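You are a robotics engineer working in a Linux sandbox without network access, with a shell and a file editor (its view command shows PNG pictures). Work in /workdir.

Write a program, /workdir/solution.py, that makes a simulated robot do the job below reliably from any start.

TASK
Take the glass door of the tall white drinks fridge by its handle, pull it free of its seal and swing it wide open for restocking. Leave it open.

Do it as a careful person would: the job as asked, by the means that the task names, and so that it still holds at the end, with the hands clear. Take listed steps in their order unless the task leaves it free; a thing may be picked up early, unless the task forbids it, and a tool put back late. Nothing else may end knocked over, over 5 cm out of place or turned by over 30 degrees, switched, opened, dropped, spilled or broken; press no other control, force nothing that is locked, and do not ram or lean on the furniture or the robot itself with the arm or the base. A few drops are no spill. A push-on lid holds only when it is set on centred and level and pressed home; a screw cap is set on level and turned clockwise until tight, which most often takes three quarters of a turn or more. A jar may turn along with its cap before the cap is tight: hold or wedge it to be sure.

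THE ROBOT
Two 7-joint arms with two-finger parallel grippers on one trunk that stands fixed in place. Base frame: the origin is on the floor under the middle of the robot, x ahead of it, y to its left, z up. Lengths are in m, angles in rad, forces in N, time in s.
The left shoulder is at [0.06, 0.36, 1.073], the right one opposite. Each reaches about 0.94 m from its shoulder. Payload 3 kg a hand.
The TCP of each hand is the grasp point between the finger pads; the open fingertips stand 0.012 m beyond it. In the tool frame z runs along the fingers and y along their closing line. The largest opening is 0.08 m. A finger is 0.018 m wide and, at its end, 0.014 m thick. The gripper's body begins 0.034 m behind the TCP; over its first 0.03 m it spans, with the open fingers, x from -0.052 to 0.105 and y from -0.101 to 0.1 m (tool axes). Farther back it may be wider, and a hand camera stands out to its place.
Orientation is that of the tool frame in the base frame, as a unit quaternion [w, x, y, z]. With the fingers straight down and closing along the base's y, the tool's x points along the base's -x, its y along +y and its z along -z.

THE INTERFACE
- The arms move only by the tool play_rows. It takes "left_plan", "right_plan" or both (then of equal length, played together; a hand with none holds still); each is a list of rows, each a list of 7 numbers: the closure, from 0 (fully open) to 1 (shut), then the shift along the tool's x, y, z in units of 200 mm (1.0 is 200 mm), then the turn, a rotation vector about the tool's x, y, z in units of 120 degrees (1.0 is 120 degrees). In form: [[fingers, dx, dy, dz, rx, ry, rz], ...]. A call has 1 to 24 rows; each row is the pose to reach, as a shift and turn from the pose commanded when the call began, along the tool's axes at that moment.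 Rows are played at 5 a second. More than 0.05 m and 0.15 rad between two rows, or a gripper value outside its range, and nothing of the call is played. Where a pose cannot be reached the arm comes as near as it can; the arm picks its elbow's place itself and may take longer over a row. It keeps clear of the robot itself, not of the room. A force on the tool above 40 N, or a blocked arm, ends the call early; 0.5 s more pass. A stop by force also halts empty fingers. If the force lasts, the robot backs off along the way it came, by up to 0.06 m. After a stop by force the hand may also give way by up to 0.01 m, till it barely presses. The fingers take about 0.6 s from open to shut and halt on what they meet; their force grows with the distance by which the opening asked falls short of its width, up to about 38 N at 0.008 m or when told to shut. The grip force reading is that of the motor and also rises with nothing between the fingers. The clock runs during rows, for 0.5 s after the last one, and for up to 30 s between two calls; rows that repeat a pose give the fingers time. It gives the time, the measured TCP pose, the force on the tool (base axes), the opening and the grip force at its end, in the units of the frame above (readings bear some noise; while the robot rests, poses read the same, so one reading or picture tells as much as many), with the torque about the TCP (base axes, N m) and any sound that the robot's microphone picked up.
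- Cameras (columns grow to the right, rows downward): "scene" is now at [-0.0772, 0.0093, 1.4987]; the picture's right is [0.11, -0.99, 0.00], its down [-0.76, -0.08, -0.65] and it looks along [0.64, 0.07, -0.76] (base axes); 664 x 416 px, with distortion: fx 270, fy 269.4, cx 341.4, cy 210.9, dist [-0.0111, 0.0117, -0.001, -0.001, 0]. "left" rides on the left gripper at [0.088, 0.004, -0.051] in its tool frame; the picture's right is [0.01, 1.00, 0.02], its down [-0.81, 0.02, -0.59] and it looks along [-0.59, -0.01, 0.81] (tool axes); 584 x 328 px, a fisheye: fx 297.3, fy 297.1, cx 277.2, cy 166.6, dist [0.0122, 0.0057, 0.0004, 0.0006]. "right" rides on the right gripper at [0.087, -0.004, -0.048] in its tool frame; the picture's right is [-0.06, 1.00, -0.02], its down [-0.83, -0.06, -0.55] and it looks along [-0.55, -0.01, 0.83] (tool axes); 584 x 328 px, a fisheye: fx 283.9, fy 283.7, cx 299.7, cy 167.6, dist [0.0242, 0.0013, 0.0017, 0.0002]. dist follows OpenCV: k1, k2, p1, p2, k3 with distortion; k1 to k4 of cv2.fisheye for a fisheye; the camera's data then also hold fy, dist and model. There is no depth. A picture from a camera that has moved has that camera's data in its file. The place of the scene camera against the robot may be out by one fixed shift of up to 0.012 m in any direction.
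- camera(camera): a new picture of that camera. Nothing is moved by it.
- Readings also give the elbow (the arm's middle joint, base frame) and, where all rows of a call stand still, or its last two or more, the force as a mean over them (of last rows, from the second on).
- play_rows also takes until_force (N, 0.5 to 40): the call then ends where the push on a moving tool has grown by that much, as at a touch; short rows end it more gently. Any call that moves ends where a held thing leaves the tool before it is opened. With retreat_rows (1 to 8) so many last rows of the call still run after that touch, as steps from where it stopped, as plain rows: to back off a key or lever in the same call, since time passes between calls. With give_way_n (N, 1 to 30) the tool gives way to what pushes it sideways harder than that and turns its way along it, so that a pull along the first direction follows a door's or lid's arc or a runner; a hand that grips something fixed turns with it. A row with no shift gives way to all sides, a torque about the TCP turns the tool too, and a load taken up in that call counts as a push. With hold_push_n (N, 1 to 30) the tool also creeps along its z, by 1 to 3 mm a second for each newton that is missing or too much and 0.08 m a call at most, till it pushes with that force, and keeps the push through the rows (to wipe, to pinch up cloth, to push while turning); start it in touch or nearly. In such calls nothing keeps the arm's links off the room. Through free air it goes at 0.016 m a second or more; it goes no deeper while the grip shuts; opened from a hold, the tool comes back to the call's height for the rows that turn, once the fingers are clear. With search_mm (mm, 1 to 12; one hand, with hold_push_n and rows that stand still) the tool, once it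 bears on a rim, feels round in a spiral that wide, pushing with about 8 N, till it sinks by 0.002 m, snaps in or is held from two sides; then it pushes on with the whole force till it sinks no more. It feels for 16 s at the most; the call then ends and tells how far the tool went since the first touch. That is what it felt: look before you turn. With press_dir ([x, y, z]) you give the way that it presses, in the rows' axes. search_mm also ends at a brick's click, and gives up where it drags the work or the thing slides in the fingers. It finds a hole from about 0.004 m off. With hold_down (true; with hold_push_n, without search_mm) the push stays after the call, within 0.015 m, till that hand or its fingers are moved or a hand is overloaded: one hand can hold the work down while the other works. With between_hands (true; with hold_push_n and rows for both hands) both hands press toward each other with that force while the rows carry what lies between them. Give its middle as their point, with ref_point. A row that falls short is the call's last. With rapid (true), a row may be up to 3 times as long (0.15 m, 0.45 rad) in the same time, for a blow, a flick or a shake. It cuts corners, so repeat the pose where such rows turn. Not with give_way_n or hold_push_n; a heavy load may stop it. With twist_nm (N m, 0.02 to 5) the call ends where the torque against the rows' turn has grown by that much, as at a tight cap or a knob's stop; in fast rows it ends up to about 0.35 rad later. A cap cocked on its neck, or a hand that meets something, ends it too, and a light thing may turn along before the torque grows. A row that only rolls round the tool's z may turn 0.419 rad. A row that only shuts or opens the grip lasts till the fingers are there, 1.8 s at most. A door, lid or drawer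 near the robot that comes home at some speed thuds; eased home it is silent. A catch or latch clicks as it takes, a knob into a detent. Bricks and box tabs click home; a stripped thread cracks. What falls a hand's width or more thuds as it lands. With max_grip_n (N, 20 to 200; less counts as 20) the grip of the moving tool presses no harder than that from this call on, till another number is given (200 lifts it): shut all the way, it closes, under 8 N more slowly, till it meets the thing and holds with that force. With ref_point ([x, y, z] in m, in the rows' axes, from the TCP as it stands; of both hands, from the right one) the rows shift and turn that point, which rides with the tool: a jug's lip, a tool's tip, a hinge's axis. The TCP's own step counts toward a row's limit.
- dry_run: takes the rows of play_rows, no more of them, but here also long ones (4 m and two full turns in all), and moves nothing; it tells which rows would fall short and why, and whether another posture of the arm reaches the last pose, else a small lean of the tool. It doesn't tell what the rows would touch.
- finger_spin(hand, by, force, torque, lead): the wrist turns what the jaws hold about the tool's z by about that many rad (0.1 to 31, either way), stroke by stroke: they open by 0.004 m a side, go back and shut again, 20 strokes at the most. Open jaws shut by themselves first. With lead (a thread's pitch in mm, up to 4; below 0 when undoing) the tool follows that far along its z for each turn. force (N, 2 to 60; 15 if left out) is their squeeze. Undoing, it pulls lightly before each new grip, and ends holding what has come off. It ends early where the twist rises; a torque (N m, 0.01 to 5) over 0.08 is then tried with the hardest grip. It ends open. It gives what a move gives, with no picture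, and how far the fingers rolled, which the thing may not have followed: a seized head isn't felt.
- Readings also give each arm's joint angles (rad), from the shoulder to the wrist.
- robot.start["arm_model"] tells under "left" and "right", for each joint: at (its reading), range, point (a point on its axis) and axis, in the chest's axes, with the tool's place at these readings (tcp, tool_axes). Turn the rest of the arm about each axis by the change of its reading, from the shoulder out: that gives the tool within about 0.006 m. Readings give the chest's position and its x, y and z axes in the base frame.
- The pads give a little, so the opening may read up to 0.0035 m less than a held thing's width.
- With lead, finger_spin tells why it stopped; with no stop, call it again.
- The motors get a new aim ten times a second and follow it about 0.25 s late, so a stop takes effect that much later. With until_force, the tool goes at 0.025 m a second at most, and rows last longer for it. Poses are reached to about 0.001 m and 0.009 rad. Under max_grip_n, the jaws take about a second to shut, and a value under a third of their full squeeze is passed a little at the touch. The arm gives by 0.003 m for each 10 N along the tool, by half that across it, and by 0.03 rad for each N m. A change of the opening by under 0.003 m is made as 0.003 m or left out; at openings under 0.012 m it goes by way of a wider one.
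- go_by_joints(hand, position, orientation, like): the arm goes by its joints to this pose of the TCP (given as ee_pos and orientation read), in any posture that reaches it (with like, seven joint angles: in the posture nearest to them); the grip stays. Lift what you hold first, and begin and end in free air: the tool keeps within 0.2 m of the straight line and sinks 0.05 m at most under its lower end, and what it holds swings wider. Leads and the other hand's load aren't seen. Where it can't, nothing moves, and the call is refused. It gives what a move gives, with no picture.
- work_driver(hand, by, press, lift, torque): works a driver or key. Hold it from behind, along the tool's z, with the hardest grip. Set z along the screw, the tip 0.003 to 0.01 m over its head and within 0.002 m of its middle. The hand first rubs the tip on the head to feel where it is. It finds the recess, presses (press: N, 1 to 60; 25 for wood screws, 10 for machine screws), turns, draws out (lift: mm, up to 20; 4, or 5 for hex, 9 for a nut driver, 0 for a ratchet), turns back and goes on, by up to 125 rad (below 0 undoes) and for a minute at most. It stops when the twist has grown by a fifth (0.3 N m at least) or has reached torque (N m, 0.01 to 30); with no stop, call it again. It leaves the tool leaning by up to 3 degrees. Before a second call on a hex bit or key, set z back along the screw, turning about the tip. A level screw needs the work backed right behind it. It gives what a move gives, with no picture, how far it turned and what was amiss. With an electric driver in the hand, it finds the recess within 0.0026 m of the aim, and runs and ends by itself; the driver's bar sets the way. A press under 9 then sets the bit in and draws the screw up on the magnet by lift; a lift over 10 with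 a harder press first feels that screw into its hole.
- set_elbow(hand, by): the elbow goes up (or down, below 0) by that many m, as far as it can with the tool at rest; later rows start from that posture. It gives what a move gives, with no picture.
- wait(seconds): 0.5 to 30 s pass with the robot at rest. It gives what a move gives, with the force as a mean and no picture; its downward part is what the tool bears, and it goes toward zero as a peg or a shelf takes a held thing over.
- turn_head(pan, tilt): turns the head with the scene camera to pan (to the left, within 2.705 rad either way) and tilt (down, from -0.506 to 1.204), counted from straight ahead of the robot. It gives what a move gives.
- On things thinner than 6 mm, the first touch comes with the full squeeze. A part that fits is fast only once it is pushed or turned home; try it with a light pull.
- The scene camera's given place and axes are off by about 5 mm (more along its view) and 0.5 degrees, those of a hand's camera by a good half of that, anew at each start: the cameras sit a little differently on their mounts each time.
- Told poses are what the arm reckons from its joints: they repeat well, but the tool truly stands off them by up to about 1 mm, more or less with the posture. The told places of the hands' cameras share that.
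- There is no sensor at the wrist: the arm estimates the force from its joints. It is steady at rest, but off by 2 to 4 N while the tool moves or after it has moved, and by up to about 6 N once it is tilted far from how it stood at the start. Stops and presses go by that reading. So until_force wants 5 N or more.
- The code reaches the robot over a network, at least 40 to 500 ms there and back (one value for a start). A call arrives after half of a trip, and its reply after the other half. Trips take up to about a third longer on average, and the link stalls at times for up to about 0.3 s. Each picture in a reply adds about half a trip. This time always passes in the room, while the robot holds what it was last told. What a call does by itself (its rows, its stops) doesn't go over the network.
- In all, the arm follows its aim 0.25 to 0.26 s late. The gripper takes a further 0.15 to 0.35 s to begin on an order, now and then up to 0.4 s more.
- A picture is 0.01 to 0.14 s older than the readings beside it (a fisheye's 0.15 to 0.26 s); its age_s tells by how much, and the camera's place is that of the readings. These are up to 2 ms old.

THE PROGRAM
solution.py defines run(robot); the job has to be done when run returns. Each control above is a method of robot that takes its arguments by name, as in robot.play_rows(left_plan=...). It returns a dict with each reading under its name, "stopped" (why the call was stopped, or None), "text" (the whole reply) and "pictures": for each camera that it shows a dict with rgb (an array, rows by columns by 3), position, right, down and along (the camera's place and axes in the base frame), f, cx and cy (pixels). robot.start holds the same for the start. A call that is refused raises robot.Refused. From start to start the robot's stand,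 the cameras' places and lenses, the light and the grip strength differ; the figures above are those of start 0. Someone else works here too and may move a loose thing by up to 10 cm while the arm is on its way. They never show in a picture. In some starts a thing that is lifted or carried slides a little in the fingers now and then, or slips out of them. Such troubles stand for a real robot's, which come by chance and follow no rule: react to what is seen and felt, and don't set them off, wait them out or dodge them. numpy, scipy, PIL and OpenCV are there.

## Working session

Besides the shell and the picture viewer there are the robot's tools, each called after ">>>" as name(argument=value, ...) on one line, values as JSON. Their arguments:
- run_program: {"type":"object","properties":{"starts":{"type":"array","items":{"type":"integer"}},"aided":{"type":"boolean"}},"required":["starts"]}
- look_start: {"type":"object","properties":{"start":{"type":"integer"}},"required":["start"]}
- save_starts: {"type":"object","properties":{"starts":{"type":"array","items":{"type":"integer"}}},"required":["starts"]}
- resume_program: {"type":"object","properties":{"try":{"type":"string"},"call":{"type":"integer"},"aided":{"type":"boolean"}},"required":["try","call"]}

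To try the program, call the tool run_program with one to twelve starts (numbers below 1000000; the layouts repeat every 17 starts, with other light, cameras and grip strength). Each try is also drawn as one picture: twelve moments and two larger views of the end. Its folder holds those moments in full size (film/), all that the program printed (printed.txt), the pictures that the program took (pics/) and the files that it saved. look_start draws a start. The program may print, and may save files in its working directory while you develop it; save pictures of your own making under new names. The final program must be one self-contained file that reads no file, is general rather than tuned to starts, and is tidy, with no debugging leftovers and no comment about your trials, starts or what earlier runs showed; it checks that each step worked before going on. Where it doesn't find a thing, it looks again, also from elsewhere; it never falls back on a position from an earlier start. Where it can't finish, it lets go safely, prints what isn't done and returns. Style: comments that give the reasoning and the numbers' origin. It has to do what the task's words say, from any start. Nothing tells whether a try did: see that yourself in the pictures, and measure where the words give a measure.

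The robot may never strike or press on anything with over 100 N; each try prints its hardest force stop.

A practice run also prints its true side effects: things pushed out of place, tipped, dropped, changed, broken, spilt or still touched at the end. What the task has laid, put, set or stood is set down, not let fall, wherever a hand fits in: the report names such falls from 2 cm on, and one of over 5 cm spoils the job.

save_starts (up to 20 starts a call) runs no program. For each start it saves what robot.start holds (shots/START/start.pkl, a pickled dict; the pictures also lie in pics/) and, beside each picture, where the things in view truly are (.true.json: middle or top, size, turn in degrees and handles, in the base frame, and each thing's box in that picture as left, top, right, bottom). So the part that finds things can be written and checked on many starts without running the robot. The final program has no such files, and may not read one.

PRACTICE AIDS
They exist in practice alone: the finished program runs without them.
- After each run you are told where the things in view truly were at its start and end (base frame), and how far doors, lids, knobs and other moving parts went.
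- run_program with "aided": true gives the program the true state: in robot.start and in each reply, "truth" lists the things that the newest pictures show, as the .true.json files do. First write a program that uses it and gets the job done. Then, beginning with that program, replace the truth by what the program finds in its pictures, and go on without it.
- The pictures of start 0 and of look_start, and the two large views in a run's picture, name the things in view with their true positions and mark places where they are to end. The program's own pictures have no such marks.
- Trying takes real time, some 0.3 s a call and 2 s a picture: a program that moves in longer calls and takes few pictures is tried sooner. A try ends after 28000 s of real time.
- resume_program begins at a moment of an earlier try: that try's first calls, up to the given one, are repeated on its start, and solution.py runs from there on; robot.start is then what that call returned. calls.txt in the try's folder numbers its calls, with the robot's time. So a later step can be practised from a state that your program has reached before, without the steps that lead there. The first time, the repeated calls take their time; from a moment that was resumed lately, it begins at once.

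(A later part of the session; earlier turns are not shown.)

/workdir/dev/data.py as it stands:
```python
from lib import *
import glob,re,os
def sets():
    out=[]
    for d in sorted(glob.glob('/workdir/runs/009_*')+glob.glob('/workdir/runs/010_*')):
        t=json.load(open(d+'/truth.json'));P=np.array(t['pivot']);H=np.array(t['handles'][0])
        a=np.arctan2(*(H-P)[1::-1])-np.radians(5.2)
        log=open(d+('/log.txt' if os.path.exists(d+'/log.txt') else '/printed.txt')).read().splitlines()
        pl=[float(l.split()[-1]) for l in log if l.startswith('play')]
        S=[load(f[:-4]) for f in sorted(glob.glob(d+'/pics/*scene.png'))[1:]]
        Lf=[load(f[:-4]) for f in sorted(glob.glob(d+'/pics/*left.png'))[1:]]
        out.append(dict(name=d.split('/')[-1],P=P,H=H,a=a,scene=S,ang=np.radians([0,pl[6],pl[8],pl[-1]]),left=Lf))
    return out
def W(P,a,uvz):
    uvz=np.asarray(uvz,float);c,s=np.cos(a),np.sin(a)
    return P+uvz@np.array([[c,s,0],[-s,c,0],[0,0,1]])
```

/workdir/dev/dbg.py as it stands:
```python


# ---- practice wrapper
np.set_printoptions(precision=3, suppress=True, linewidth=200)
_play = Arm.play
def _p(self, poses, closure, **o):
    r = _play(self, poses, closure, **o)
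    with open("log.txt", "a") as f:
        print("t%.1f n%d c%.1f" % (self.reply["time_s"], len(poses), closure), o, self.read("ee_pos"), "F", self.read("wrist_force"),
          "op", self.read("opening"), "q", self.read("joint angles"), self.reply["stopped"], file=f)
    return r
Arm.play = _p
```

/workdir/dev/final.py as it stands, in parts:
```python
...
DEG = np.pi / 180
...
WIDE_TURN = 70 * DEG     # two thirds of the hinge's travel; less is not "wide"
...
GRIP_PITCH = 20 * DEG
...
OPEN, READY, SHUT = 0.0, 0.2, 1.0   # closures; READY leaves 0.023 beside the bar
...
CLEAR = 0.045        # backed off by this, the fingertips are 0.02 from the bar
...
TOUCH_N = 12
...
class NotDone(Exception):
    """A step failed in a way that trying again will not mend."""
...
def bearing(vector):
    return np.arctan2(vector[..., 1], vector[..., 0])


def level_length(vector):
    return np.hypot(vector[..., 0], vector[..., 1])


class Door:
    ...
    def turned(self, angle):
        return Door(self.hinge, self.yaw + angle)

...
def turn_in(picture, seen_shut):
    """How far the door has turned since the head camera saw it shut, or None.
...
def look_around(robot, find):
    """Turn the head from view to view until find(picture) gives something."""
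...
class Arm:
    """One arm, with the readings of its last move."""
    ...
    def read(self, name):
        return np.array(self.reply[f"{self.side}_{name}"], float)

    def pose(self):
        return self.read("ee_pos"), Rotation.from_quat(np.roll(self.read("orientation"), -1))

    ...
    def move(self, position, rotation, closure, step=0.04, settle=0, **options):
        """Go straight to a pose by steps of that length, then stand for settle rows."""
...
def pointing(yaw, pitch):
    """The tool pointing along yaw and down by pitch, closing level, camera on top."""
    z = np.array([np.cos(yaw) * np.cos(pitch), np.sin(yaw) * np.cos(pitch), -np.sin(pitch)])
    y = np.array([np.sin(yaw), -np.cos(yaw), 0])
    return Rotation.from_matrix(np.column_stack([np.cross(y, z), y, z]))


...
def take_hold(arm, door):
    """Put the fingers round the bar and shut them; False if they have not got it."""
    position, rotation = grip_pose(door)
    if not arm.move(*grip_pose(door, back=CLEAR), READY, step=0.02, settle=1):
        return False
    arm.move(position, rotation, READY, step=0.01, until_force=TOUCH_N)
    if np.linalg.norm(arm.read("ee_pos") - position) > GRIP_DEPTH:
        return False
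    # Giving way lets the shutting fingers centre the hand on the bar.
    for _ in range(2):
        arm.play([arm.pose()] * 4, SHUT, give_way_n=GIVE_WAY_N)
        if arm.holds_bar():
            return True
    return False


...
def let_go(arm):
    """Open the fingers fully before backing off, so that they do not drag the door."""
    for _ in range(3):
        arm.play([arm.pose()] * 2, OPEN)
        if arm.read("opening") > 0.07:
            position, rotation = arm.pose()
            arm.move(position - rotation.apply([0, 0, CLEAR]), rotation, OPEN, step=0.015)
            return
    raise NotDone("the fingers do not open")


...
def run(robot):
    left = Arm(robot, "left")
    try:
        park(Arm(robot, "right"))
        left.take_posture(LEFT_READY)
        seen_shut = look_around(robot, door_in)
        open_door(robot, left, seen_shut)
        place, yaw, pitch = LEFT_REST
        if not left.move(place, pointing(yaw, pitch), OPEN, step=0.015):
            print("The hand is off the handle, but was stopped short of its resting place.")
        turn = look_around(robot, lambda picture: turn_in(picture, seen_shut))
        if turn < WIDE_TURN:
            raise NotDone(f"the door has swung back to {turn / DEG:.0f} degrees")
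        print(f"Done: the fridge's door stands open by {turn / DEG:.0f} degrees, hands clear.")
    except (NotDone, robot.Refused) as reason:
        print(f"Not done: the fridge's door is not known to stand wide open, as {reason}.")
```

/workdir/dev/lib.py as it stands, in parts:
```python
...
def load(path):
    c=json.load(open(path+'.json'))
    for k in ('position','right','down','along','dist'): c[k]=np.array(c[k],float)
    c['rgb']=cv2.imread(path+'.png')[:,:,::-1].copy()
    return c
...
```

View /workdir/runs/013_start15/film.png

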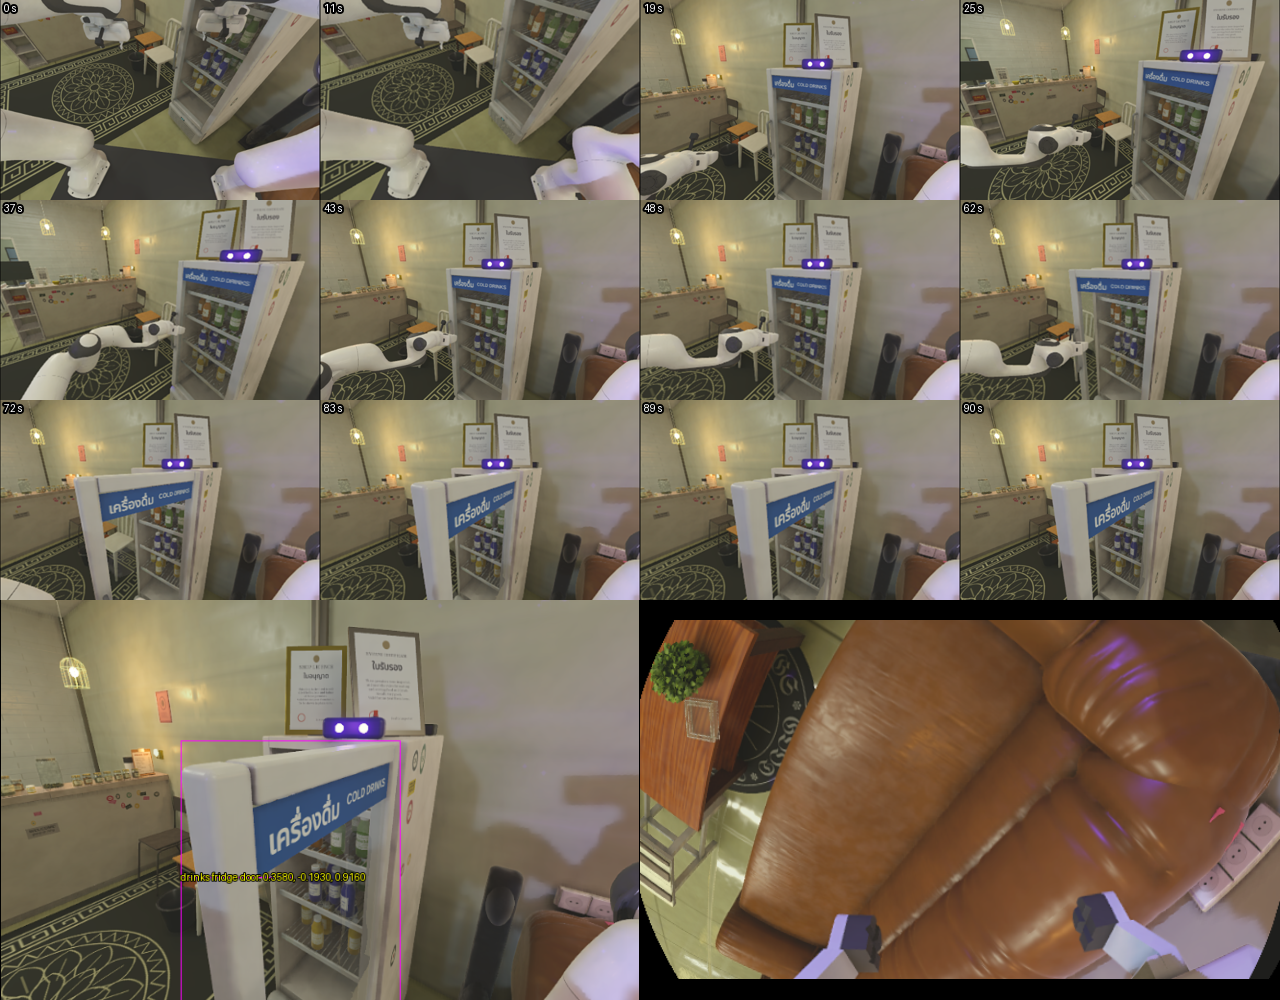

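```bash
cd /workdir; tail -12 runs/013_start15/calls.txt; cat > dev/res.py <<'EOF'
def run(robot):
    arm = Arm(robot, "left")
    print(arm.read("ee_pos"), arm.read("opening"))
    rows=[[0,0,0,-k*0.01125/0.2,0,0,0] for k in range(1,5)]
    print(robot.dry_run(left_plan=rows)["text"])
    print(robot.play_rows(left_plan=rows)["text"])
    print(robot.play_rows(left_plan=rows[:3])["text"])
EOF
cat dev/final.py dev/res.py > solution.py
```

```text
42 72.1 s play_rows
43 74.4 s play_rows
44 77.3 s play_rows
45 79.8 s play_rows
46 81.0 s play_rows
47 82.2 s turn_head
48 83.4 s wait
49 83.8 s camera
50 86.7 s play_rows
51 87.8 s turn_head
52 89.1 s wait
53 89.3 s camera
```

>>> resume_program(try="013_start15", call=45, aided=true)

```text
start 15: the program ran to its end; ended at 82 s after 3 calls; force stops 1, the hardest at 40 N; side effects: none; picture: runs/014_start15/film.png
truly, at the start (base frame, m): drinks fridge door middle [0.719, -0.243, 0.916], turned to 0.0 degrees (shut 0.0, open 105.0); herbal drink bottle middle [0.767, -0.347, 1.18], turned -174.0 degrees; herbal drink bottle middle [0.722, -0.429, 1.18], turned -124.0 degrees; herbal drink bottle middle [0.843, -0.283, 1.18], turned -171.0 degrees; herbal drink bottle middle [0.713, -0.374, 0.94], turned 157.0 degrees; herbal drink bottle middle [0.802, -0.484, 1.18], turned -153.0 degrees; herbal drink bottle middle [0.827, -0.277, 0.94], turned -151.0 degrees; herbal drink bottle middle [0.794, -0.352, 0.94], turned -153.0 degrees; herbal drink bottle middle [0.954, -0.274, 1.18], turned 162.0 degrees; herbal drink bottle middle [0.799, -0.561, 1.18], turned -153.0 degrees; herbal drink bottle middle [0.862, -0.361, 0.94], turned -117.0 degrees; herbal drink bottle middle [0.969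, -0.406, 1.18], turned -177.0 degrees; herbal drink bottle middle [0.858, -0.44, 0.94], turned -135.0 degrees; herbal drink bottle middle [0.929, -0.499, 1.18], turned 176.0 degrees; herbal drink bottle middle [1.009, -0.363, 1.18], turned -100.0 degrees
truly, at the end (base frame, m): drinks fridge door middle [0.358, -0.193, 0.916], turned to 89.9 degrees (shut 0.0, open 105.0)
truly, parts that move: drinks fridge door turns from 0 (shut) to 105 (open) degrees: 0 at the start, 0 to 89.9 on the way, 89.9 at the end
[ 0.1553 -0.0543  1.0439] 0.0796
left hand would fall short: row 2, 3, 4 (row 2: the arm would meet the other arm; short by 0.01 m and 0.0 rad; no clear posture reaches the last pose from here; it does with the tool turned by [-0.052, -0.07, -0.244] rad about the base axes)
time_s: 81.2
left_ee_pos: [0.1485, -0.0634, 1.0476]
left_orientation: [-0.282, 0.714, 0.405, 0.496]
left_wrist_force: [0.4, 1.8, -0.4]
left_ft_torque: [-0.12, 0.05, -0.28]
left_opening: 0.0796
left_grasp_force: 0.0
left_joint angles: [-0.679, -0.532, 2.18, 1.861, -0.318, 1.939, -0.733]
left_elbow: [-0.0541, 0.1811, 1.3209]
left hand out of reach, approached as far as the arm can: row 2 (row 2: the arm would meet the other arm; short by 0.01 m and 0.0 rad)
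right_ee_pos: [-0.056, -1.0003, 1.098]
right_orientation: [0.002, 0.767, 0.641, -0.001]
right_wrist_force: [-1.0, 0.9, 1.5]
right_ft_torque: [0.03, -0.17, -0.08]
right_opening: 0.08
right_grasp_force: 0.1
right_joint angles: [-1.674, 0.3, -0.087, 1.602, 0.028, 1.237, -0.019]
right_elbow: [0.0349, -0.5301, 1.3509]
left joints allow a turn about the tool's z of: [2.967, -0.698]
chest position: [-0.0, -0.0001, 1.073]
chest axes: [[1.0, 0.0, 0.0], [0.0, 1.0, 0.0], [0.0, 0.0, 1.0]]
head pan, tilt: [-0.251, 0.3]
stops so far: 1, the hardest at 40 N
time_s: 82.1
left_ee_pos: [0.1485, -0.0633, 1.0475]
left_orientation: [-0.282, 0.714, 0.405, 0.496]
left_wrist_force: [0.4, 1.9, -0.4]
left_ft_torque: [-0.13, 0.04, -0.27]
left_opening: 0.0796
left_grasp_force: 0.1
left_joint angles: [-0.679, -0.532, 2.18, 1.862, -0.318, 1.937, -0.733]
left_elbow: [-0.0541, 0.1811, 1.3209]
left hand out of reach, approached as far as the arm can: row 1 (row 1: the arm would meet the other arm; short by 0.011 m and 0.0 rad)
right_ee_pos: [-0.0561, -1.0004, 1.0979]
right_orientation: [0.002, 0.767, 0.641, -0.001]
right_wrist_force: [-0.9, 0.5, 1.4]
right_ft_torque: [0.07, -0.16, -0.08]
right_opening: 0.08
right_grasp_force: 0.0
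right_joint angles: [-1.674, 0.3, -0.087, 1.602, 0.028, 1.237, -0.019]
right_elbow: [0.0349, -0.5301, 1.3509]
left joints allow a turn about the tool's z of: [2.967, -0.698]
chest position: [-0.0, -0.0001, 1.073]
chest axes: [[1.0, 0.0, 0.0], [0.0, 1.0, 0.0], [0.0, 0.0, 1.0]]
head pan, tilt: [-0.251, 0.3]
stops so far: 1, the hardest at 40 N
```

```bash
cd /workdir/runs; for s in 013_start10 012_start10 013_start1 013_start0 013_start2; do echo $s; tail -4 $s/log.txt | cut -c1-200; done; grep -n "def \|^[A-Z_]* *=" ../dev/kin.py | head -30
```

```text
013_start10
t75.3 n10 c1.0 {'until_force': 12} [ 0.152 -0.058  1.046] F [ 1.8 -3.   0.3] op 0.018 q [-0.639 -0.49   2.175  1.925 -0.386  1.892 -0.738] None
t77.6 n2 c0.0 {} [ 0.151 -0.058  1.046] F [-1.2  0.8  0.3] op 0.0799 q [-0.639 -0.49   2.175  1.923 -0.384  1.892 -0.74 ] None
t79.4 n3 c0.0 {} [ 0.127 -0.091  1.062] F [-0.8  2.  -0.5] op 0.0799 q [-0.829 -0.496  2.407  1.751 -0.408  2.016 -0.707] None
t84.4 n8 c0.0 {} [ 0.029 -0.131  1.079] F [-2.4  1.7 -0.1] op 0.0799 q [-0.696 -0.206  2.403  1.833 -0.194  1.674 -0.555] None
012_start10
t56.2 n4 c1.0 {} [ 0.152 -0.059  1.045] F [ 1.6 -3.4  1. ] op 0.018 q [-0.59  -0.524  2.114  1.93  -0.356  1.871 -0.766] None
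t58.5 n2 c0.0 {} [ 0.151 -0.059  1.045] F [-2.2  0.6  0.9] op 0.0799 q [-0.59  -0.525  2.114  1.929 -0.354  1.871 -0.766] None
t59.7 n3 c0.0 {} [ 0.128 -0.092  1.062] F [-2.4  1.2  0. ] op 0.0799 q [-0.658 -0.592  2.182  1.761 -0.326  1.965 -0.801] None
t64.7 n8 c0.0 {} [ 0.029 -0.13   1.08 ] F [-1.5  0.9 -0.2] op 0.0799 q [-0.627 -0.216  2.325  1.834 -0.176  1.672 -0.571] None
013_start1
t63.6 n11 c1.0 {'until_force': 12} [0.162 0.001 1.059] F [ 5.4 -2.3  0.7] op 0.0178 q [-0.838 -0.264  2.354  2.026 -0.382  2.023 -0.518] None
t65.8 n2 c0.0 {} [0.161 0.001 1.059] F [-1.1  0.3  1. ] op 0.0801 q [-0.838 -0.265  2.353  2.026 -0.382  2.023 -0.518] None
t67.0 n3 c0.0 {} [ 0.143 -0.037  1.075] F [ 0.   1.1 -0.2] op 0.0801 q [-0.843 -0.379  2.358  1.859 -0.337  2.093 -0.583] None
t71.9 n10 c0.0 {} [ 0.029 -0.13   1.08 ] F [-0.5  2.3  1.1] op 0.0801 q [-0.682 -0.208  2.388  1.831 -0.19   1.681 -0.565] None
013_start0
t70.2 n10 c1.0 {'until_force': 12} [0.154 0.07  1.056] F [ 7.1 -6.6  3.7] op 0.0179 q [-0.836  0.051  2.468  2.323 -0.524  1.995 -0.379] None
t72.4 n2 c0.0 {} [0.154 0.07  1.056] F [ 1.7 -2.1 -0.3] op 0.0801 q [-0.834  0.051  2.466  2.321 -0.524  1.995 -0.38 ] None
t73.6 n3 c0.0 {} [0.13  0.035 1.07 ] F [-0.3 -1.3  0. ] op 0.0801 q [-0.798 -0.054  2.466  2.183 -0.468  2.039 -0.422] None
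t79.0 n13 c0.0 {} [ 0.03  -0.13   1.079] F [ 0.6 -1.   0.5] op 0.0801 q [-0.728 -0.202  2.436  1.833 -0.199  1.679 -0.56 ] None
013_start2
t64.8 n10 c1.0 {'until_force': 12} [0.147 0.007 1.052] F [ 1.4 -5.7  1.6] op 0.0178 q [-0.435 -0.138  2.114  2.215 -0.576  1.88  -0.569] None
t66.8 n2 c0.0 {} [0.146 0.007 1.052] F [ 0.4 -5.6  1.4] op 0.0801 q [-0.435 -0.138  2.114  2.213 -0.576  1.88  -0.569] None
t68.2 n4 c0.0 {} [ 0.117 -0.024  1.068] F [-0.4 -5.3  1.9] op 0.0801 q [-0.438 -0.26   2.136  2.079 -0.501  1.92  -0.642] None
t73.2 n10 c0.0 {} [ 0.03  -0.13   1.079] F [-0.6 -3.8  1.1] op 0.0801 q [-0.618 -0.218  2.313  1.838 -0.175  1.67  -0.574] None
4:L=Arm(d['arm_model']['left']);Rr=Arm(d['arm_model']['right'])
5:def level(yaw,pitch=0):
8:def swivel(P):
12:def iks(A,p,R,sw,q):
14:    def f(q):
19:def seg(p,a,b):
```

```bash
cd /workdir; cat > dev/res.py <<'EOF'
def run(robot):
    arm = Arm(robot, "left")
    position, rotation = arm.pose()
    yaw = bearing(rotation.apply([0,0,1]))
    for back in (0.045,0.06):
      for dp,dy in [(10,0),(20,0),(30,0),(0,-15),(10,-10),(15,-15),(20,-10),(20,-18)]:
        p = position - rotation.apply([0, 0, back]); r = pointing(yaw+dy*DEG, GRIP_PITCH+dp*DEG)
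        row=np.array([0, *(rotation.inv().apply(p - position) / 0.2), *((rotation.inv() * r).as_rotvec() / (120 * DEG))])
        print(back,dp,dy,robot.dry_run(left_plan=[(row*k/5).tolist() for k in range(1,6)])["text"][:130])
EOF
cat dev/final.py dev/res.py > solution.py
```

```text
(no output)
```

>>> resume_program(try="013_start15", call=45, aided=true)

```text
start 15: the program ran to its end; ended at 83 s after 16 calls; force stops 0; side effects: none; picture: runs/015_start15/film.png
truly, at the start (base frame, m): drinks fridge door middle [0.719, -0.243, 0.916], turned to 0.0 degrees (shut 0.0, open 105.0); herbal drink bottle middle [0.767, -0.347, 1.18], turned -174.0 degrees; herbal drink bottle middle [0.722, -0.429, 1.18], turned -124.0 degrees; herbal drink bottle middle [0.843, -0.283, 1.18], turned -171.0 degrees; herbal drink bottle middle [0.713, -0.374, 0.94], turned 157.0 degrees; herbal drink bottle middle [0.802, -0.484, 1.18], turned -153.0 degrees; herbal drink bottle middle [0.827, -0.277, 0.94], turned -151.0 degrees; herbal drink bottle middle [0.794, -0.352, 0.94], turned -153.0 degrees; herbal drink bottle middle [0.954, -0.274, 1.18], turned 162.0 degrees; herbal drink bottle middle [0.799, -0.561, 1.18], turned -153.0 degrees; herbal drink bottle middle [0.862, -0.361, 0.94], turned -117.0 degrees; herbal drink bottle middle [0.969, -0.406, 1.18], turned -177.0 degrees; herbal drink bottle middle [0.858, -0.44, 0.94], turned -135.0 degrees; herbal drink bottle middle [0.929, -0.499, 1.18], turned 176.0 degrees; herbal drink bottle middle [1.009, -0.363, 1.18], turned -100.0 degrees
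truly, at the end (base frame, m): drinks fridge door middle [0.358, -0.193, 0.916], turned to 89.9 degrees (shut 0.0, open 105.0)
truly, parts that move: drinks fridge door turns from 0 (shut) to 105 (open) degrees: 0 at the start, 0 to 89.9 on the way, 89.9 at the end
0.045 10 0 every row is in reach
0.045 20 0 every row is in reach
0.045 30 0 every row is in reach
0.045 0 -15 every row is in reach
0.045 10 -10 every row is in reach
0.045 15 -15 every row is in reach
0.045 20 -10 every row is in reach
0.045 20 -18 every row is in reach
0.06 10 0 every row is in reach
0.06 20 0 every row is in reach
0.06 30 0 every row is in reach
0.06 0 -15 every row is in reach
0.06 10 -10 every row is in reach
0.06 15 -15 every row is in reach
0.06 20 -10 every row is in reach
0.06 20 -18 every row is in reach
```

```bash
cd /workdir/dev; python3 - <<'EOF'
s=open('final.py').read()
s=s.replace('''            arm.move(position - rotation.apply([0, 0, CLEAR]), rotation, OPEN, step=0.015)
''','''            # Tipping down draws the wrist in by 0.025, past the right shoulder.
            tipped = rotation * Rotation.from_euler("y", -15 * DEG)
            arm.move(position - rotation.apply([0, 0, CLEAR]), tipped, OPEN, step=0.01)
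''')
s=s.replace('''    arm.move(position, rotation, READY, step=0.01, until_force=TOUCH_N)
''','''    # At 0.0125 m/s, a stop that comes 0.25 s late presses by only 0.003 more.
    arm.move(position, rotation, READY, step=0.0025, until_force=TOUCH_N)
''')
old=s[s.index('        if not left.move(place, pointing'):]
new='''        left.move(place, pointing(yaw, pitch), OPEN, step=0.015)
        turn = look_around(robot, lambda picture: turn_in(picture, seen_shut))
        if turn < WIDE_TURN:
            raise NotDone(f"the door has swung back to {turn / DEG:.0f} degrees")
        if level_length(left.read("ee_pos") - seen_shut.turned(turn).bar) < 2 * CLEAR:
            raise NotDone("the door is open, but the hand could not get well clear of it")
        print(f"Done: the fridge's door stands open by {turn / DEG:.0f} degrees, hands clear.")
    except (NotDone, robot.Refused) as reason:
        print(f"Opening the fridge wide is not done: {reason}.")
'''
s=s.replace(old,new)
open('final.py','w').write(s)
EOF
cat > weak.py <<'EOF'
_p2 = Arm.play
def _w(self, poses, closure, **o):
    if closure == SHUT: o["max_grip_n"] = 20
    return _p2(self, poses, closure, **o)
Arm.play = _w
_match = match_bar
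def match_bar(pictures, door):
    b, s, l = _match(pictures, door)
    print("match", len(pictures), b - door.bar, "%.2f %.2f" % (s, l))
    return b, s, l
_th = take_hold
def take_hold(arm, door):
    r = _th(arm, door); print("hold", r, arm.read("grasp_force"), arm.read("opening")); return r
EOF
cat final.py dbg.py weak.py > ../solution.py
```

```text
(no output)
```

>>> run_program(starts=[32,31,28,44,58,72,89,106], aided=true)

```text
start 32: the program ran to its end; ended at 70 s after 34 calls; force stops 0; side effects: none; picture: runs/016_start32/film.png
truly, at the start (base frame, m): drinks fridge door middle [0.719, -0.243, 0.923], turned to 0.0 degrees (shut 0.0, open 105.0); herbal drink bottle middle [0.767, -0.347, 1.188], turned -174.0 degrees; herbal drink bottle middle [0.722, -0.429, 1.188], turned -124.0 degrees; herbal drink bottle middle [0.843, -0.283, 1.188], turned -171.0 degrees; herbal drink bottle middle [0.713, -0.374, 0.948], turned 157.0 degrees
truly, at the end (base frame, m): drinks fridge door middle [0.356, -0.195, 0.923], turned to 90.7 degrees (shut 0.0, open 105.0)
truly, parts that move: drinks fridge door turns from 0 (shut) to 105 (open) degrees: 0 at the start, 0 to 90.7 on the way, 90.7 at the end
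match 3 [-0.005 -0.007  0.   ] 2.32 0.88
hold True 17.6 0.0179
Done: the fridge's door stands open by 92 degrees, hands clear.

start 31: the program ran to its end; ended at 64 s after 33 calls; force stops 0; side effects: none; picture: runs/016_start31/film.png
truly, at the start (base frame, m): drinks fridge door middle [0.621, -0.251, 0.914], turned to 0.0 degrees (shut 0.0, open 105.0); herbal drink bottle middle [0.639, -0.387, 1.179], turned -174.0 degrees; herbal drink bottle middle [0.704, -0.406, 1.179], turned -169.0 degrees; herbal drink bottle middle [0.8, -0.341, 1.179], turned 178.0 degrees; herbal drink bottle middle [0.662, -0.362, 0.939], turned -161.0 degrees; herbal drink bottle middle [0.667, -0.511, 1.179], turned -70.0 degrees; herbal drink bottle middle [0.755, -0.286, 0.939], turned -118.0 degrees; herbal drink bottle middle [0.797, -0.435, 1.179], turned -88.0 degrees; herbal drink bottle middle [0.885, -0.286, 1.179], turned 175.0 degrees; herbal drink bottle middle [0.638, -0.444, 0.939], turned 159.0 degrees; herbal drink bottle middle [0.78, -0.363, 0.939], turned -65.0 degrees; herbal drink bottle middle [0.872, -0.412, 1.179], turned -177.0 degrees; herbal drink bottle middle [0.912, -0.368, 1.179], turned -100.0 degrees
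truly, at the end (base frame, m): drinks fridge door middle [0.31, -0.173, 0.914], turned to 76.9 degrees (shut 0.0, open 105.0)
truly, parts that move: drinks fridge door turns from 0 (shut) to 105 (open) degrees: 0 at the start, 0 to 76.9 on the way, 76.9 at the end
match 3 [-0.002 -0.009  0.   ] 2.45 0.98
hold True 17.1 0.0179
Done: the fridge's door stands open by 77 degrees, hands clear.

start 28: the program ran to its end; ended at 66 s after 33 calls; force stops 0; side effects: none; picture: runs/016_start28/film.png
truly, at the start (base frame, m): drinks fridge door middle [0.603, -0.261, 0.908], turned to 0.0 degrees (shut 0.0, open 105.0); herbal drink bottle middle [0.706, -0.309, 1.172], turned 178.0 degrees; herbal drink bottle middle [0.605, -0.431, 1.172], turned -97.0 degrees; herbal drink bottle middle [0.693, -0.438, 1.172], turned -123.0 degrees; herbal drink bottle middle [0.662, -0.351, 0.932], turned 174.0 degrees; herbal drink bottle middle [0.831, -0.307, 1.172], turned 160.0 degrees; herbal drink bottle middle [0.781, -0.449, 1.172], turned -115.0 degrees; herbal drink bottle middle [0.799, -0.279, 0.932], turned -171.0 degrees
truly, at the end (base frame, m): drinks fridge door middle [0.301, -0.177, 0.908], turned to 75.0 degrees (shut 0.0, open 105.0)
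truly, parts that move: drinks fridge door turns from 0 (shut) to 105 (open) degrees: 0 at the start, 0 to 75 on the way, 75 at the end
match 3 [-0.006  0.01   0.   ] 2.40 1.04
hold True 20.0 0.0179
Done: the fridge's door stands open by 76 degrees, hands clear.

start 44: the program ran to its end; ended at 65 s after 34 calls; force stops 0; side effects: none; picture: runs/016_start44/film.png
truly, at the start (base frame, m): drinks fridge door middle [0.691, -0.284, 0.909], turned to 0.0 degrees (shut 0.0, open 105.0); herbal drink bottle middle [0.667, -0.447, 1.173], turned -132.0 degrees; herbal drink bottle middle [0.753, -0.373, 1.173], turned -147.0 degrees; herbal drink bottle middle [0.682, -0.427, 0.933], turned -119.0 degrees; herbal drink bottle middle [0.826, -0.314, 1.173], turned -109.0 degrees; herbal drink bottle middle [0.902, -0.267, 1.173], turned -151.0 degrees; herbal drink bottle middle [0.832, -0.385, 0.933], turned -85.0 degrees; herbal drink bottle middle [0.79, -0.451, 0.933], turned -148.0 degrees; herbal drink bottle middle [0.771, -0.538, 1.173], turned -112.0 degrees
truly, at the end (base frame, m): drinks fridge door middle [0.341, -0.215, 0.909], turned to 87.6 degrees (shut 0.0, open 105.0)
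truly, parts that move: drinks fridge door turns from 0 (shut) to 105 (open) degrees: 0 at the start, 0 to 87.6 on the way, 87.6 at the end
match 3 [-0.011 -0.008  0.   ] 2.37 1.01
hold True 17.6 0.0178
Done: the fridge's door stands open by 88 degrees, hands clear.

start 58: the program ran to its end; ended at 68 s after 34 calls; force stops 0; side effects: none; picture: runs/016_start58/film.png
truly, at the start (base frame, m): drinks fridge door middle [0.731, -0.13, 0.906], turned to 0.0 degrees (shut 0.0, open 105.0); herbal drink bottle middle [0.777, -0.292, 1.17], turned -126.0 degrees; herbal drink bottle middle [0.807, -0.218, 1.17], turned 162.0 degrees; herbal drink bottle middle [0.862, -0.147, 1.17], turned -176.0 degrees; herbal drink bottle middle [0.798, -0.23, 0.93], turned -155.0 degrees; herbal drink bottle middle [0.843, -0.167, 0.93], turned -85.0 degrees; herbal drink bottle middle [0.8, -0.313, 0.93], turned 151.0 degrees; herbal drink bottle middle [0.837, -0.36, 1.17], turned -107.0 degrees
truly, at the end (base frame, m): drinks fridge door middle [0.375, -0.128, 0.906], turned to 87.4 degrees (shut 0.0, open 105.0)
truly, parts that move: drinks fridge door turns from 0 (shut) to 105 (open) degrees: 0 at the start, 0 to 87.4 on the way, 87.4 at the end
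match 3 [-0.008  0.006  0.   ] 2.44 1.04
hold True 19.5 0.0181
Done: the fridge's door stands open by 88 degrees, hands clear.

start 72: the program ran to its end; ended at 64 s after 34 calls; force stops 0; side effects: none; picture: runs/016_start72/film.png
truly, at the start (base frame, m): drinks fridge door middle [0.692, -0.202, 0.904], turned to 0.0 degrees (shut 0.0, open 105.0); herbal drink bottle middle [0.702, -0.336, 1.169], turned -157.0 degrees; herbal drink bottle middle [0.809, -0.31, 1.169], turned -156.0 degrees; herbal drink bottle middle [0.842, -0.228, 1.169], turned -157.0 degrees; herbal drink bottle middle [0.714, -0.326, 0.929], turned -114.0 degrees; herbal drink bottle middle [0.772, -0.308, 0.929], turned -150.0 degrees; herbal drink bottle middle [0.909, -0.178, 1.169], turned 156.0 degrees
truly, at the end (base frame, m): drinks fridge door middle [0.345, -0.154, 0.904], turned to 85.7 degrees (shut 0.0, open 105.0)
truly, parts that move: drinks fridge door turns from 0 (shut) to 105 (open) degrees: 0 at the start, 0 to 85.7 on the way, 85.7 at the end
match 3 [ 0.005 -0.023  0.   ] 2.32 0.79
hold True 16.1 0.0179
Done: the fridge's door stands open by 86 degrees, hands clear.

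start 89: the program ran to its end; ended at 71 s after 34 calls; force stops 0; side effects: none; picture: runs/016_start89/film.png
truly, at the start (base frame, m): drinks fridge door middle [0.692, -0.201, 0.909], turned to 0.0 degrees (shut 0.0, open 105.0); herbal drink bottle middle [0.702, -0.335, 1.173], turned -157.0 degrees; herbal drink bottle middle [0.714, -0.326, 0.933], turned -114.0 degrees; herbal drink bottle middle [0.809, -0.31, 1.173], turned -156.0 degrees; herbal drink bottle middle [0.842, -0.228, 1.173], turned -157.0 degrees; herbal drink bottle middle [0.772, -0.308, 0.933], turned -150.0 degrees; herbal drink bottle middle [0.788, -0.454, 1.173], turned -155.0 degrees
truly, at the end (base frame, m): drinks fridge door middle [0.348, -0.152, 0.909], turned to 85.0 degrees (shut 0.0, open 105.0)
truly, parts that move: drinks fridge door turns from 0 (shut) to 105 (open) degrees: 0 at the start, 0 to 85 on the way, 85 at the end
match 3 [ 0.003 -0.002  0.   ] 2.14 0.68
hold True 21.8 0.0178
Done: the fridge's door stands open by 86 degrees, hands clear.

start 106: the program ran to its end; ended at 66 s after 34 calls; force stops 0; side effects: none; picture: runs/016_start106/film.png
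truly, at the start (base frame, m): drinks fridge door middle [0.692, -0.202, 0.92], turned to 0.0 degrees (shut 0.0, open 105.0); herbal drink bottle middle [0.702, -0.336, 1.184], turned -157.0 degrees; herbal drink bottle middle [0.842, -0.228, 1.184], turned -157.0 degrees; herbal drink bottle middle [0.809, -0.31, 1.184], turned -156.0 degrees; herbal drink bottle middle [0.714, -0.326, 0.944], turned -114.0 degrees; herbal drink bottle middle [0.772, -0.308, 0.944], turned -150.0 degrees; herbal drink bottle middle [0.909, -0.178, 1.184], turned 156.0 degrees
truly, at the end (base frame, m): drinks fridge door middle [0.345, -0.154, 0.92], turned to 85.7 degrees (shut 0.0, open 105.0)
truly, parts that move: drinks fridge door turns from 0 (shut) to 105 (open) degrees: 0 at the start, 0 to 85.7 on the way, 85.7 at the end
match 3 [0.013 0.001 0.   ] 2.17 0.66
hold True 21.5 0.0179
Done: the fridge's door stands open by 86 degrees, hands clear.
```

>>> save_starts(starts=[200,201,202,203,204,205,206,207,208,209,210,211,212,213,214,215,216,217,218,219])

```text
shots/200: start.pkl, pics/000_scene.true.json, pics/000_right.true.json, pics/000_left.true.json
shots/201: start.pkl, pics/000_scene.true.json, pics/000_right.true.json, pics/000_left.true.json
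shots/202: start.pkl, pics/000_scene.true.json, pics/000_right.true.json, pics/000_left.true.json
shots/203: start.pkl, pics/000_scene.true.json, pics/000_right.true.json, pics/000_left.true.json
shots/204: start.pkl, pics/000_scene.true.json, pics/000_right.true.json, pics/000_left.true.json
shots/205: start.pkl, pics/000_scene.true.json, pics/000_right.true.json, pics/000_left.true.json
shots/206: start.pkl, pics/000_scene.true.json, pics/000_right.true.json, pics/000_left.true.json
shots/207: start.pkl, pics/000_scene.true.json, pics/000_right.true.json, pics/000_left.true.json
shots/208: start.pkl, pics/000_scene.true.json, pics/000_right.true.json, pics/000_left.true.json
shots/209: start.pkl, pics/000_scene.true.json, pics/000_right.true.json, pics/000_left.true.json
shots/210: start.pkl, pics/000_scene.true.json, pics/000_right.true.json, pics/000_left.true.json
shots/211: start.pkl, pics/000_scene.true.json, pics/000_right.true.json, pics/000_left.true.json
shots/212: start.pkl, pics/000_scene.true.json, pics/000_right.true.json, pics/000_left.true.json
shots/213: start.pkl, pics/000_scene.true.json, pics/000_right.true.json, pics/000_left.true.json
shots/214: start.pkl, pics/000_scene.true.json, pics/000_right.true.json, pics/000_left.true.json
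shots/215: start.pkl, pics/000_scene.true.json, pics/000_right.true.json, pics/000_left.true.json
shots/216: start.pkl, pics/000_scene.true.json, pics/000_right.true.json, pics/000_left.true.json
shots/217: start.pkl, pics/000_scene.true.json, pics/000_right.true.json, pics/000_left.true.json
shots/218: start.pkl, pics/000_scene.true.json, pics/000_right.true.json, pics/000_left.true.json
shots/219: start.pkl, pics/000_scene.true.json, pics/000_right.true.json, pics/000_left.true.json
```

```bash
cd /workdir/dev; cat > /tmp/s.py <<'EOF'
import sys;sys.path.insert(0,'/workdir/dev')
from data import *
import pickle
S={int(s['name'].split('start')[1])%17:s for s in sets()};S[14]=dict(P=np.array([0.414,-0.407,0]),a=np.radians(40.6))
np.set_printoptions(precision=2,suppress=True,linewidth=200)
for d in sorted(glob.glob('/workdir/shots/*'),key=lambda d:int(d.split('/')[-1])):
    k=int(d.split('/')[-1]);s=pickle.load(open(d+'/start.pkl','rb'));L=S[k%17]
    c,n=np.cos(L['a']),np.sin(L['a']);M=np.array([[c,n,0],[-n,c,0],[0,0,1]])
    t=open(d+'/pics/000_scene.true.json').read()
    m=re.search(r'"(turn[a-z_]*|joint[a-z_]*|at)": *(-?[\d.]+)',t)
    print(k,k%17,'R',np.array(s['right_ee_pos']),'uv',(M@(s['right_ee_pos']-L['P']))[:2],'L',np.array(s['left_ee_pos']),'uv',(M@(s['left_ee_pos']-L['P']))[:2],m and m.group(0))
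EOF
python3 /tmp/s.py; head -c 600 ../shots/200/pics/000_scene.true.json
```

```text
0 0 R [ 0.48 -0.03  1.1 ] uv [0.19 0.18] L [0.55 0.42 1.13] uv [0.58 0.41] None
1 1 R [ 0.57 -0.06  1.16] uv [0.19 0.14] L [0.42 0.32 1.12] uv [0.4  0.49] None
2 2 R [ 0.45 -0.19  1.09] uv [0.16 0.15] L [0.51 0.27 1.14] uv [0.52 0.45] None
3 3 R [ 0.52 -0.14  1.15] uv [0.16 0.1 ] L [0.53 0.41 1.15] uv [0.57 0.47] None
4 4 R [ 0.59 -0.13  1.16] uv [0.24 0.11] L [0.55 0.36 1.14] uv [0.53 0.49] None
5 5 R [ 0.45 -0.17  1.15] uv [0.15 0.15] L [0.61 0.3  1.15] uv [0.6  0.38] None
6 6 R [ 0.5  -0.15  1.15] uv [0.15 0.1 ] L [0.51 0.31 1.1 ] uv [0.5  0.42] None
7 7 R [ 0.47 -0.1   1.19] uv [0.11 0.2 ] L [0.45 0.27 1.13] uv [0.38 0.46] None
8 8 R [ 0.47 -0.13  1.11] uv [0.23 0.17] L [0.49 0.26 1.2 ] uv [0.5  0.46] None
9 9 R [ 0.53 -0.11  1.09] uv [0.24 0.13] L [0.52 0.24 1.15] uv [0.48 0.39] None
10 10 R [ 0.46 -0.16  1.13] uv [0.15 0.23] L [0.61 0.24 1.19] uv [0.53 0.44] None
11 11 R [ 0.47 -0.22  1.18] uv [0.18 0.1 ] L [0.6  0.21 1.17] uv [0.56 0.35] None
12 12 R [ 0.48 -0.07  1.18] uv [0.17 0.16] L [0.53 0.36 1.17] uv [0.54 0.39] None
13 13 R [ 0.56 -0.16  1.14] uv [0.18 0.1 ] L [0.52 0.26 1.15] uv [0.43 0.45] None
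14 14 R [ 0.46 -0.14  1.09] uv [0.21 0.17] L [0.58 0.29 1.17] uv [0.58 0.42] None
15 15 R [ 0.59 -0.21  1.2 ] uv [0.18 0.09] L [0.51 0.29 1.17] uv [0.45 0.53] None
16 16 R [ 0.55 -0.14  1.12] uv [0.26 0.09] L [0.54 0.25 1.18] uv [0.53 0.39] None
17 0 R [ 0.48 -0.06  1.14] uv [0.16 0.16] L [0.52 0.39 1.16] uv [0.54 0.41] None
18 1 R [ 0.59 -0.1   1.16] uv [0.17 0.1 ] L [0.48 0.44 1.19] uv [0.53 0.52] None
34 0 R [ 0.41 -0.06  1.09] uv [0.12 0.22] L [0.44 0.34 1.13] uv [0.45 0.44] None
51 0 R [ 0.44 -0.55  1.17] uv [-0.24 -0.11] L [0.44 0.41 1.1 ] uv [0.5  0.49] None
200 13 R [ 0.46 -0.16  1.19] uv [0.11 0.18] L [0.55 0.27 1.15] uv [0.47 0.43] None
201 14 R [ 0.47 -0.2   1.08] uv [0.17 0.12] L [0.51 0.22 1.19] uv [0.48 0.42] None
202 15 R [ 0.46 -0.16  1.18] uv [0.11 0.22] L [0.58 0.29 1.2 ] uv [0.5  0.48] None
203 16 R [ 0.46 -0.16  1.15] uv [0.18 0.15] L [0.57 0.34 1.15] uv [0.61 0.43] None
204 0 R [ 0.48 -0.09  1.17] uv [0.14 0.14] L [0.53 0.44 1.17] uv [0.58 0.43] None
205 1 R [ 0.52 -0.06  1.13] uv [0.16 0.18] L [0.52 0.45 1.16] uv [0.56 0.49] None
206 2 R [ 0.44 -0.2   1.14] uv [0.15 0.14] L [0.59 0.32 1.12] uv [0.6  0.43] None
207 3 R [ 0.48 -0.05  1.19] uv [0.2  0.19] L [0.46 0.33 1.13] uv [0.48 0.47] None
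208 4 R [ 0.46 -0.15  1.13] uv [0.12 0.18] L [0.58 0.29 1.19] uv [0.51 0.42] None
209 5 R [ 0.47 -0.11  1.13] uv [0.21 0.18] L [0.62 0.28 1.18] uv [0.59 0.36] None
210 6 R [ 0.56 -0.12  1.19] uv [0.22 0.08] L [0.57 0.39 1.18] uv [0.59 0.42] None
211 7 R [ 0.48 -0.06  1.2 ] uv [0.15 0.22] L [0.42 0.3  1.18] uv [0.38 0.5 ] None
212 8 R [ 0.5  -0.19  1.15] uv [0.22 0.11] L [0.45 0.26 1.2 ] uv [0.47 0.48] None
213 9 R [ 0.54 -0.16  1.19] uv [0.21 0.09] L [0.47 0.25 1.18] uv [0.45 0.43] None
214 10 R [ 0.51 -0.19  1.16] uv [0.17 0.17] L [0.53 0.25 1.12] uv [0.47 0.5 ] None
215 11 R [ 0.45 -0.18  1.11] uv [0.19 0.14] L [0.59 0.23 1.1 ] uv [0.56 0.36] None
216 12 R [ 0.41 -0.05  1.09] uv [0.15 0.24] L [0.49 0.43 1.09] uv [0.58 0.47] None
217 13 R [ 0.48 -0.09  1.1 ] uv [0.17 0.22] L [0.48 0.27 1.19] uv [0.42 0.48] None
218 14 R [ 0.55 -0.16  1.19] uv [0.27 0.1 ] L [0.5  0.21 1.11] uv [0.47 0.41] None
219 15 R [ 0.54 -0.2   1.12] uv [0.15 0.13] L [0.59 0.24 1.13] uv [0.48 0.44] None
1000 14 R [ 0.45 -0.19  1.13] uv [0.17 0.14] L [0.54 0.24 1.13] uv [0.52 0.41] None
500011 7 R [ 0.51 -0.05  1.12] uv [0.17 0.2 ] L [0.54 0.34 1.14] uv [0.49 0.44] None
{"time_s": 0.0, "things": [{"name": "drinks fridge door", "centre": [0.7, -0.198, 0.924], "handles": [[0.833, 0.008, 0.97]], "moves": "turns", "axis": [0.0, 0.0, 1.0], "pivot": [0.501, -0.361, 0.01], "now": 0.0, "shut_open": [0.0, 105.0], "box": [312, -12, 532, 330]}, {"name": "herbal drink bottle", "centre": [0.71, -0.328, 1.188], "size": [0.054, 0.054, 0.157], "yaw": -110.0, "tilt": 0, "foot_top_z": [1.11, 1.267]}, {"name": "herbal drink bottle", "centre": [0.791, -0.322, 1.188], "size": [0.054, 0.054, 0.157], "yaw": -154.0, "tilt": 0, "foot_top_z": [1.11, 1.267]}, {"name": "herbal drink bot
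```

>>> save_starts(starts=[220,221,222,223,224,225,226,227,228,229,230,231,232,233,234,235,236,237,238,239])

```text
shots/220: start.pkl, pics/000_scene.true.json, pics/000_right.true.json, pics/000_left.true.json
shots/221: start.pkl, pics/000_scene.true.json, pics/000_right.true.json, pics/000_left.true.json
shots/222: start.pkl, pics/000_scene.true.json, pics/000_right.true.json, pics/000_left.true.json
shots/223: start.pkl, pics/000_scene.true.json, pics/000_right.true.json, pics/000_left.true.json
shots/224: start.pkl, pics/000_scene.true.json, pics/000_right.true.json, pics/000_left.true.json
shots/225: start.pkl, pics/000_scene.true.json, pics/000_right.true.json, pics/000_left.true.json
shots/226: start.pkl, pics/000_scene.true.json, pics/000_right.true.json, pics/000_left.true.json
shots/227: start.pkl, pics/000_scene.true.json, pics/000_right.true.json, pics/000_left.true.json
shots/228: start.pkl, pics/000_scene.true.json, pics/000_right.true.json, pics/000_left.true.json
shots/229: start.pkl, pics/000_scene.true.json, pics/000_right.true.json, pics/000_left.true.json
shots/230: start.pkl, pics/000_scene.true.json, pics/000_right.true.json, pics/000_left.true.json
shots/231: start.pkl, pics/000_scene.true.json, pics/000_right.true.json, pics/000_left.true.json
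shots/232: start.pkl, pics/000_scene.true.json, pics/000_right.true.json, pics/000_left.true.json
shots/233: start.pkl, pics/000_scene.true.json, pics/000_right.true.json, pics/000_left.true.json
shots/234: start.pkl, pics/000_scene.true.json, pics/000_right.true.json, pics/000_left.true.json
shots/235: start.pkl, pics/000_scene.true.json, pics/000_right.true.json, pics/000_left.true.json
shots/236: start.pkl, pics/000_scene.true.json, pics/000_right.true.json, pics/000_left.true.json
shots/237: start.pkl, pics/000_scene.true.json, pics/000_right.true.json, pics/000_left.true.json
shots/238: start.pkl, pics/000_scene.true.json, pics/000_right.true.json, pics/000_left.true.json
shots/239: start.pkl, pics/000_scene.true.json, pics/000_right.true.json, pics/000_left.true.json
```

>>> save_starts(starts=[240,241,242,243,244,245,246,247,248,249,250,251,252,253,254,255,256,257,258,259])

```text
shots/240: start.pkl, pics/000_scene.true.json, pics/000_right.true.json, pics/000_left.true.json
shots/241: start.pkl, pics/000_scene.true.json, pics/000_right.true.json, pics/000_left.true.json
shots/242: start.pkl, pics/000_scene.true.json, pics/000_right.true.json, pics/000_left.true.json
shots/243: start.pkl, pics/000_scene.true.json, pics/000_right.true.json, pics/000_left.true.json
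shots/244: start.pkl, pics/000_scene.true.json, pics/000_right.true.json, pics/000_left.true.json
shots/245: start.pkl, pics/000_scene.true.json, pics/000_right.true.json, pics/000_left.true.json
shots/246: start.pkl, pics/000_scene.true.json, pics/000_right.true.json, pics/000_left.true.json
shots/247: start.pkl, pics/000_scene.true.json, pics/000_right.true.json, pics/000_left.true.json
shots/248: start.pkl, pics/000_scene.true.json, pics/000_right.true.json, pics/000_left.true.json
shots/249: start.pkl, pics/000_scene.true.json, pics/000_right.true.json, pics/000_left.true.json
shots/250: start.pkl, pics/000_scene.true.json, pics/000_right.true.json, pics/000_left.true.json
shots/251: start.pkl, pics/000_scene.true.json, pics/000_right.true.json, pics/000_left.true.json
shots/252: start.pkl, pics/000_scene.true.json, pics/000_right.true.json, pics/000_left.true.json
shots/253: start.pkl, pics/000_scene.true.json, pics/000_right.true.json, pics/000_left.true.json
shots/254: start.pkl, pics/000_scene.true.json, pics/000_right.true.json, pics/000_left.true.json
shots/255: start.pkl, pics/000_scene.true.json, pics/000_right.true.json, pics/000_left.true.json
shots/256: start.pkl, pics/000_scene.true.json, pics/000_right.true.json, pics/000_left.true.json
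shots/257: start.pkl, pics/000_scene.true.json, pics/000_right.true.json, pics/000_left.true.json
shots/258: start.pkl, pics/000_scene.true.json, pics/000_right.true.json, pics/000_left.true.json
shots/259: start.pkl, pics/000_scene.true.json, pics/000_right.true.json, pics/000_left.true.json
```

>>> save_starts(starts=[272,289,306,323,340,357,374,273,290,307,324,341,262,279,296,313,267,284,301,318])

```text
shots/272: start.pkl, pics/000_scene.true.json, pics/000_right.true.json, pics/000_left.true.json
shots/289: start.pkl, pics/000_scene.true.json, pics/000_right.true.json, pics/000_left.true.json
shots/306: start.pkl, pics/000_scene.true.json, pics/000_right.true.json, pics/000_left.true.json
shots/323: start.pkl, pics/000_scene.true.json, pics/000_right.true.json, pics/000_left.true.json
shots/340: start.pkl, pics/000_scene.true.json, pics/000_right.true.json, pics/000_left.true.json
shots/357: start.pkl, pics/000_scene.true.json, pics/000_right.true.json, pics/000_left.true.json
shots/374: start.pkl, pics/000_scene.true.json, pics/000_right.true.json, pics/000_left.true.json
shots/273: start.pkl, pics/000_scene.true.json, pics/000_right.true.json, pics/000_left.true.json
shots/290: start.pkl, pics/000_scene.true.json, pics/000_right.true.json, pics/000_left.true.json
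shots/307: start.pkl, pics/000_scene.true.json, pics/000_right.true.json, pics/000_left.true.json
shots/324: start.pkl, pics/000_scene.true.json, pics/000_right.true.json, pics/000_left.true.json
shots/341: start.pkl, pics/000_scene.true.json, pics/000_right.true.json, pics/000_left.true.json
shots/262: start.pkl, pics/000_scene.true.json, pics/000_right.true.json, pics/000_left.true.json
shots/279: start.pkl, pics/000_scene.true.json, pics/000_right.true.json, pics/000_left.true.json
shots/296: start.pkl, pics/000_scene.true.json, pics/000_right.true.json, pics/000_left.true.json
shots/313: start.pkl, pics/000_scene.true.json, pics/000_right.true.json, pics/000_left.true.json
shots/267: start.pkl, pics/000_scene.true.json, pics/000_right.true.json, pics/000_left.true.json
shots/284: start.pkl, pics/000_scene.true.json, pics/000_right.true.json, pics/000_left.true.json
shots/301: start.pkl, pics/000_scene.true.json, pics/000_right.true.json, pics/000_left.true.json
shots/318: start.pkl, pics/000_scene.true.json, pics/000_right.true.json, pics/000_left.true.json
```

```bash
cd /workdir/dev; sed -i 's/^    m=re.search.*/    m=re.search(r"\\"now\\": *(-?[\\d.]+)",t);uv=M@(s["right_ee_pos"]-L["P"]);ul=M@(s["left_ee_pos"]-L["P"])\n    if uv[1]>0.095 and ul[1]>0.33 and m and float(m.group(1))==0: continue/' /tmp/s.py; python3 /tmp/s.py; ls ../shots | wc -l
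```

```text
15 15 R [ 0.59 -0.21  1.2 ] uv [0.18 0.09] L [0.51 0.29 1.17] uv [0.45 0.53] "now": 0.0
16 16 R [ 0.55 -0.14  1.12] uv [0.26 0.09] L [0.54 0.25 1.18] uv [0.53 0.39] "now": 0.0
51 0 R [ 0.44 -0.55  1.17] uv [-0.24 -0.11] L [0.44 0.41 1.1 ] uv [0.5  0.49] "now": 0.0
210 6 R [ 0.56 -0.12  1.19] uv [0.22 0.08] L [0.57 0.39 1.18] uv [0.59 0.42] "now": 0.0
213 9 R [ 0.54 -0.16  1.19] uv [0.21 0.09] L [0.47 0.25 1.18] uv [0.45 0.43] "now": 0.0
226 5 R [ 0.54 -0.17  1.19] uv [0.22 0.09] L [0.62 0.32 1.13] uv [0.61 0.38] "now": 0.0
227 6 R [ 0.52 -0.15  1.16] uv [0.16 0.09] L [0.56 0.31 1.13] uv [0.53 0.38] "now": 0.0
245 7 R [ 0.57 -0.16  1.12] uv [0.13 0.09] L [0.52 0.44 1.09] uv [0.55 0.52] "now": 0.0
289 0 R [ 0.6  -0.02  1.12] uv [0.27 0.09] L [0.44 0.39 1.09] uv [0.48 0.48] "now": 0.0
357 0 R [ 0.62 -0.02  1.13] uv [0.29 0.08] L [0.5  0.42 1.1 ] uv [0.55 0.45] "now": 0.0
103
```

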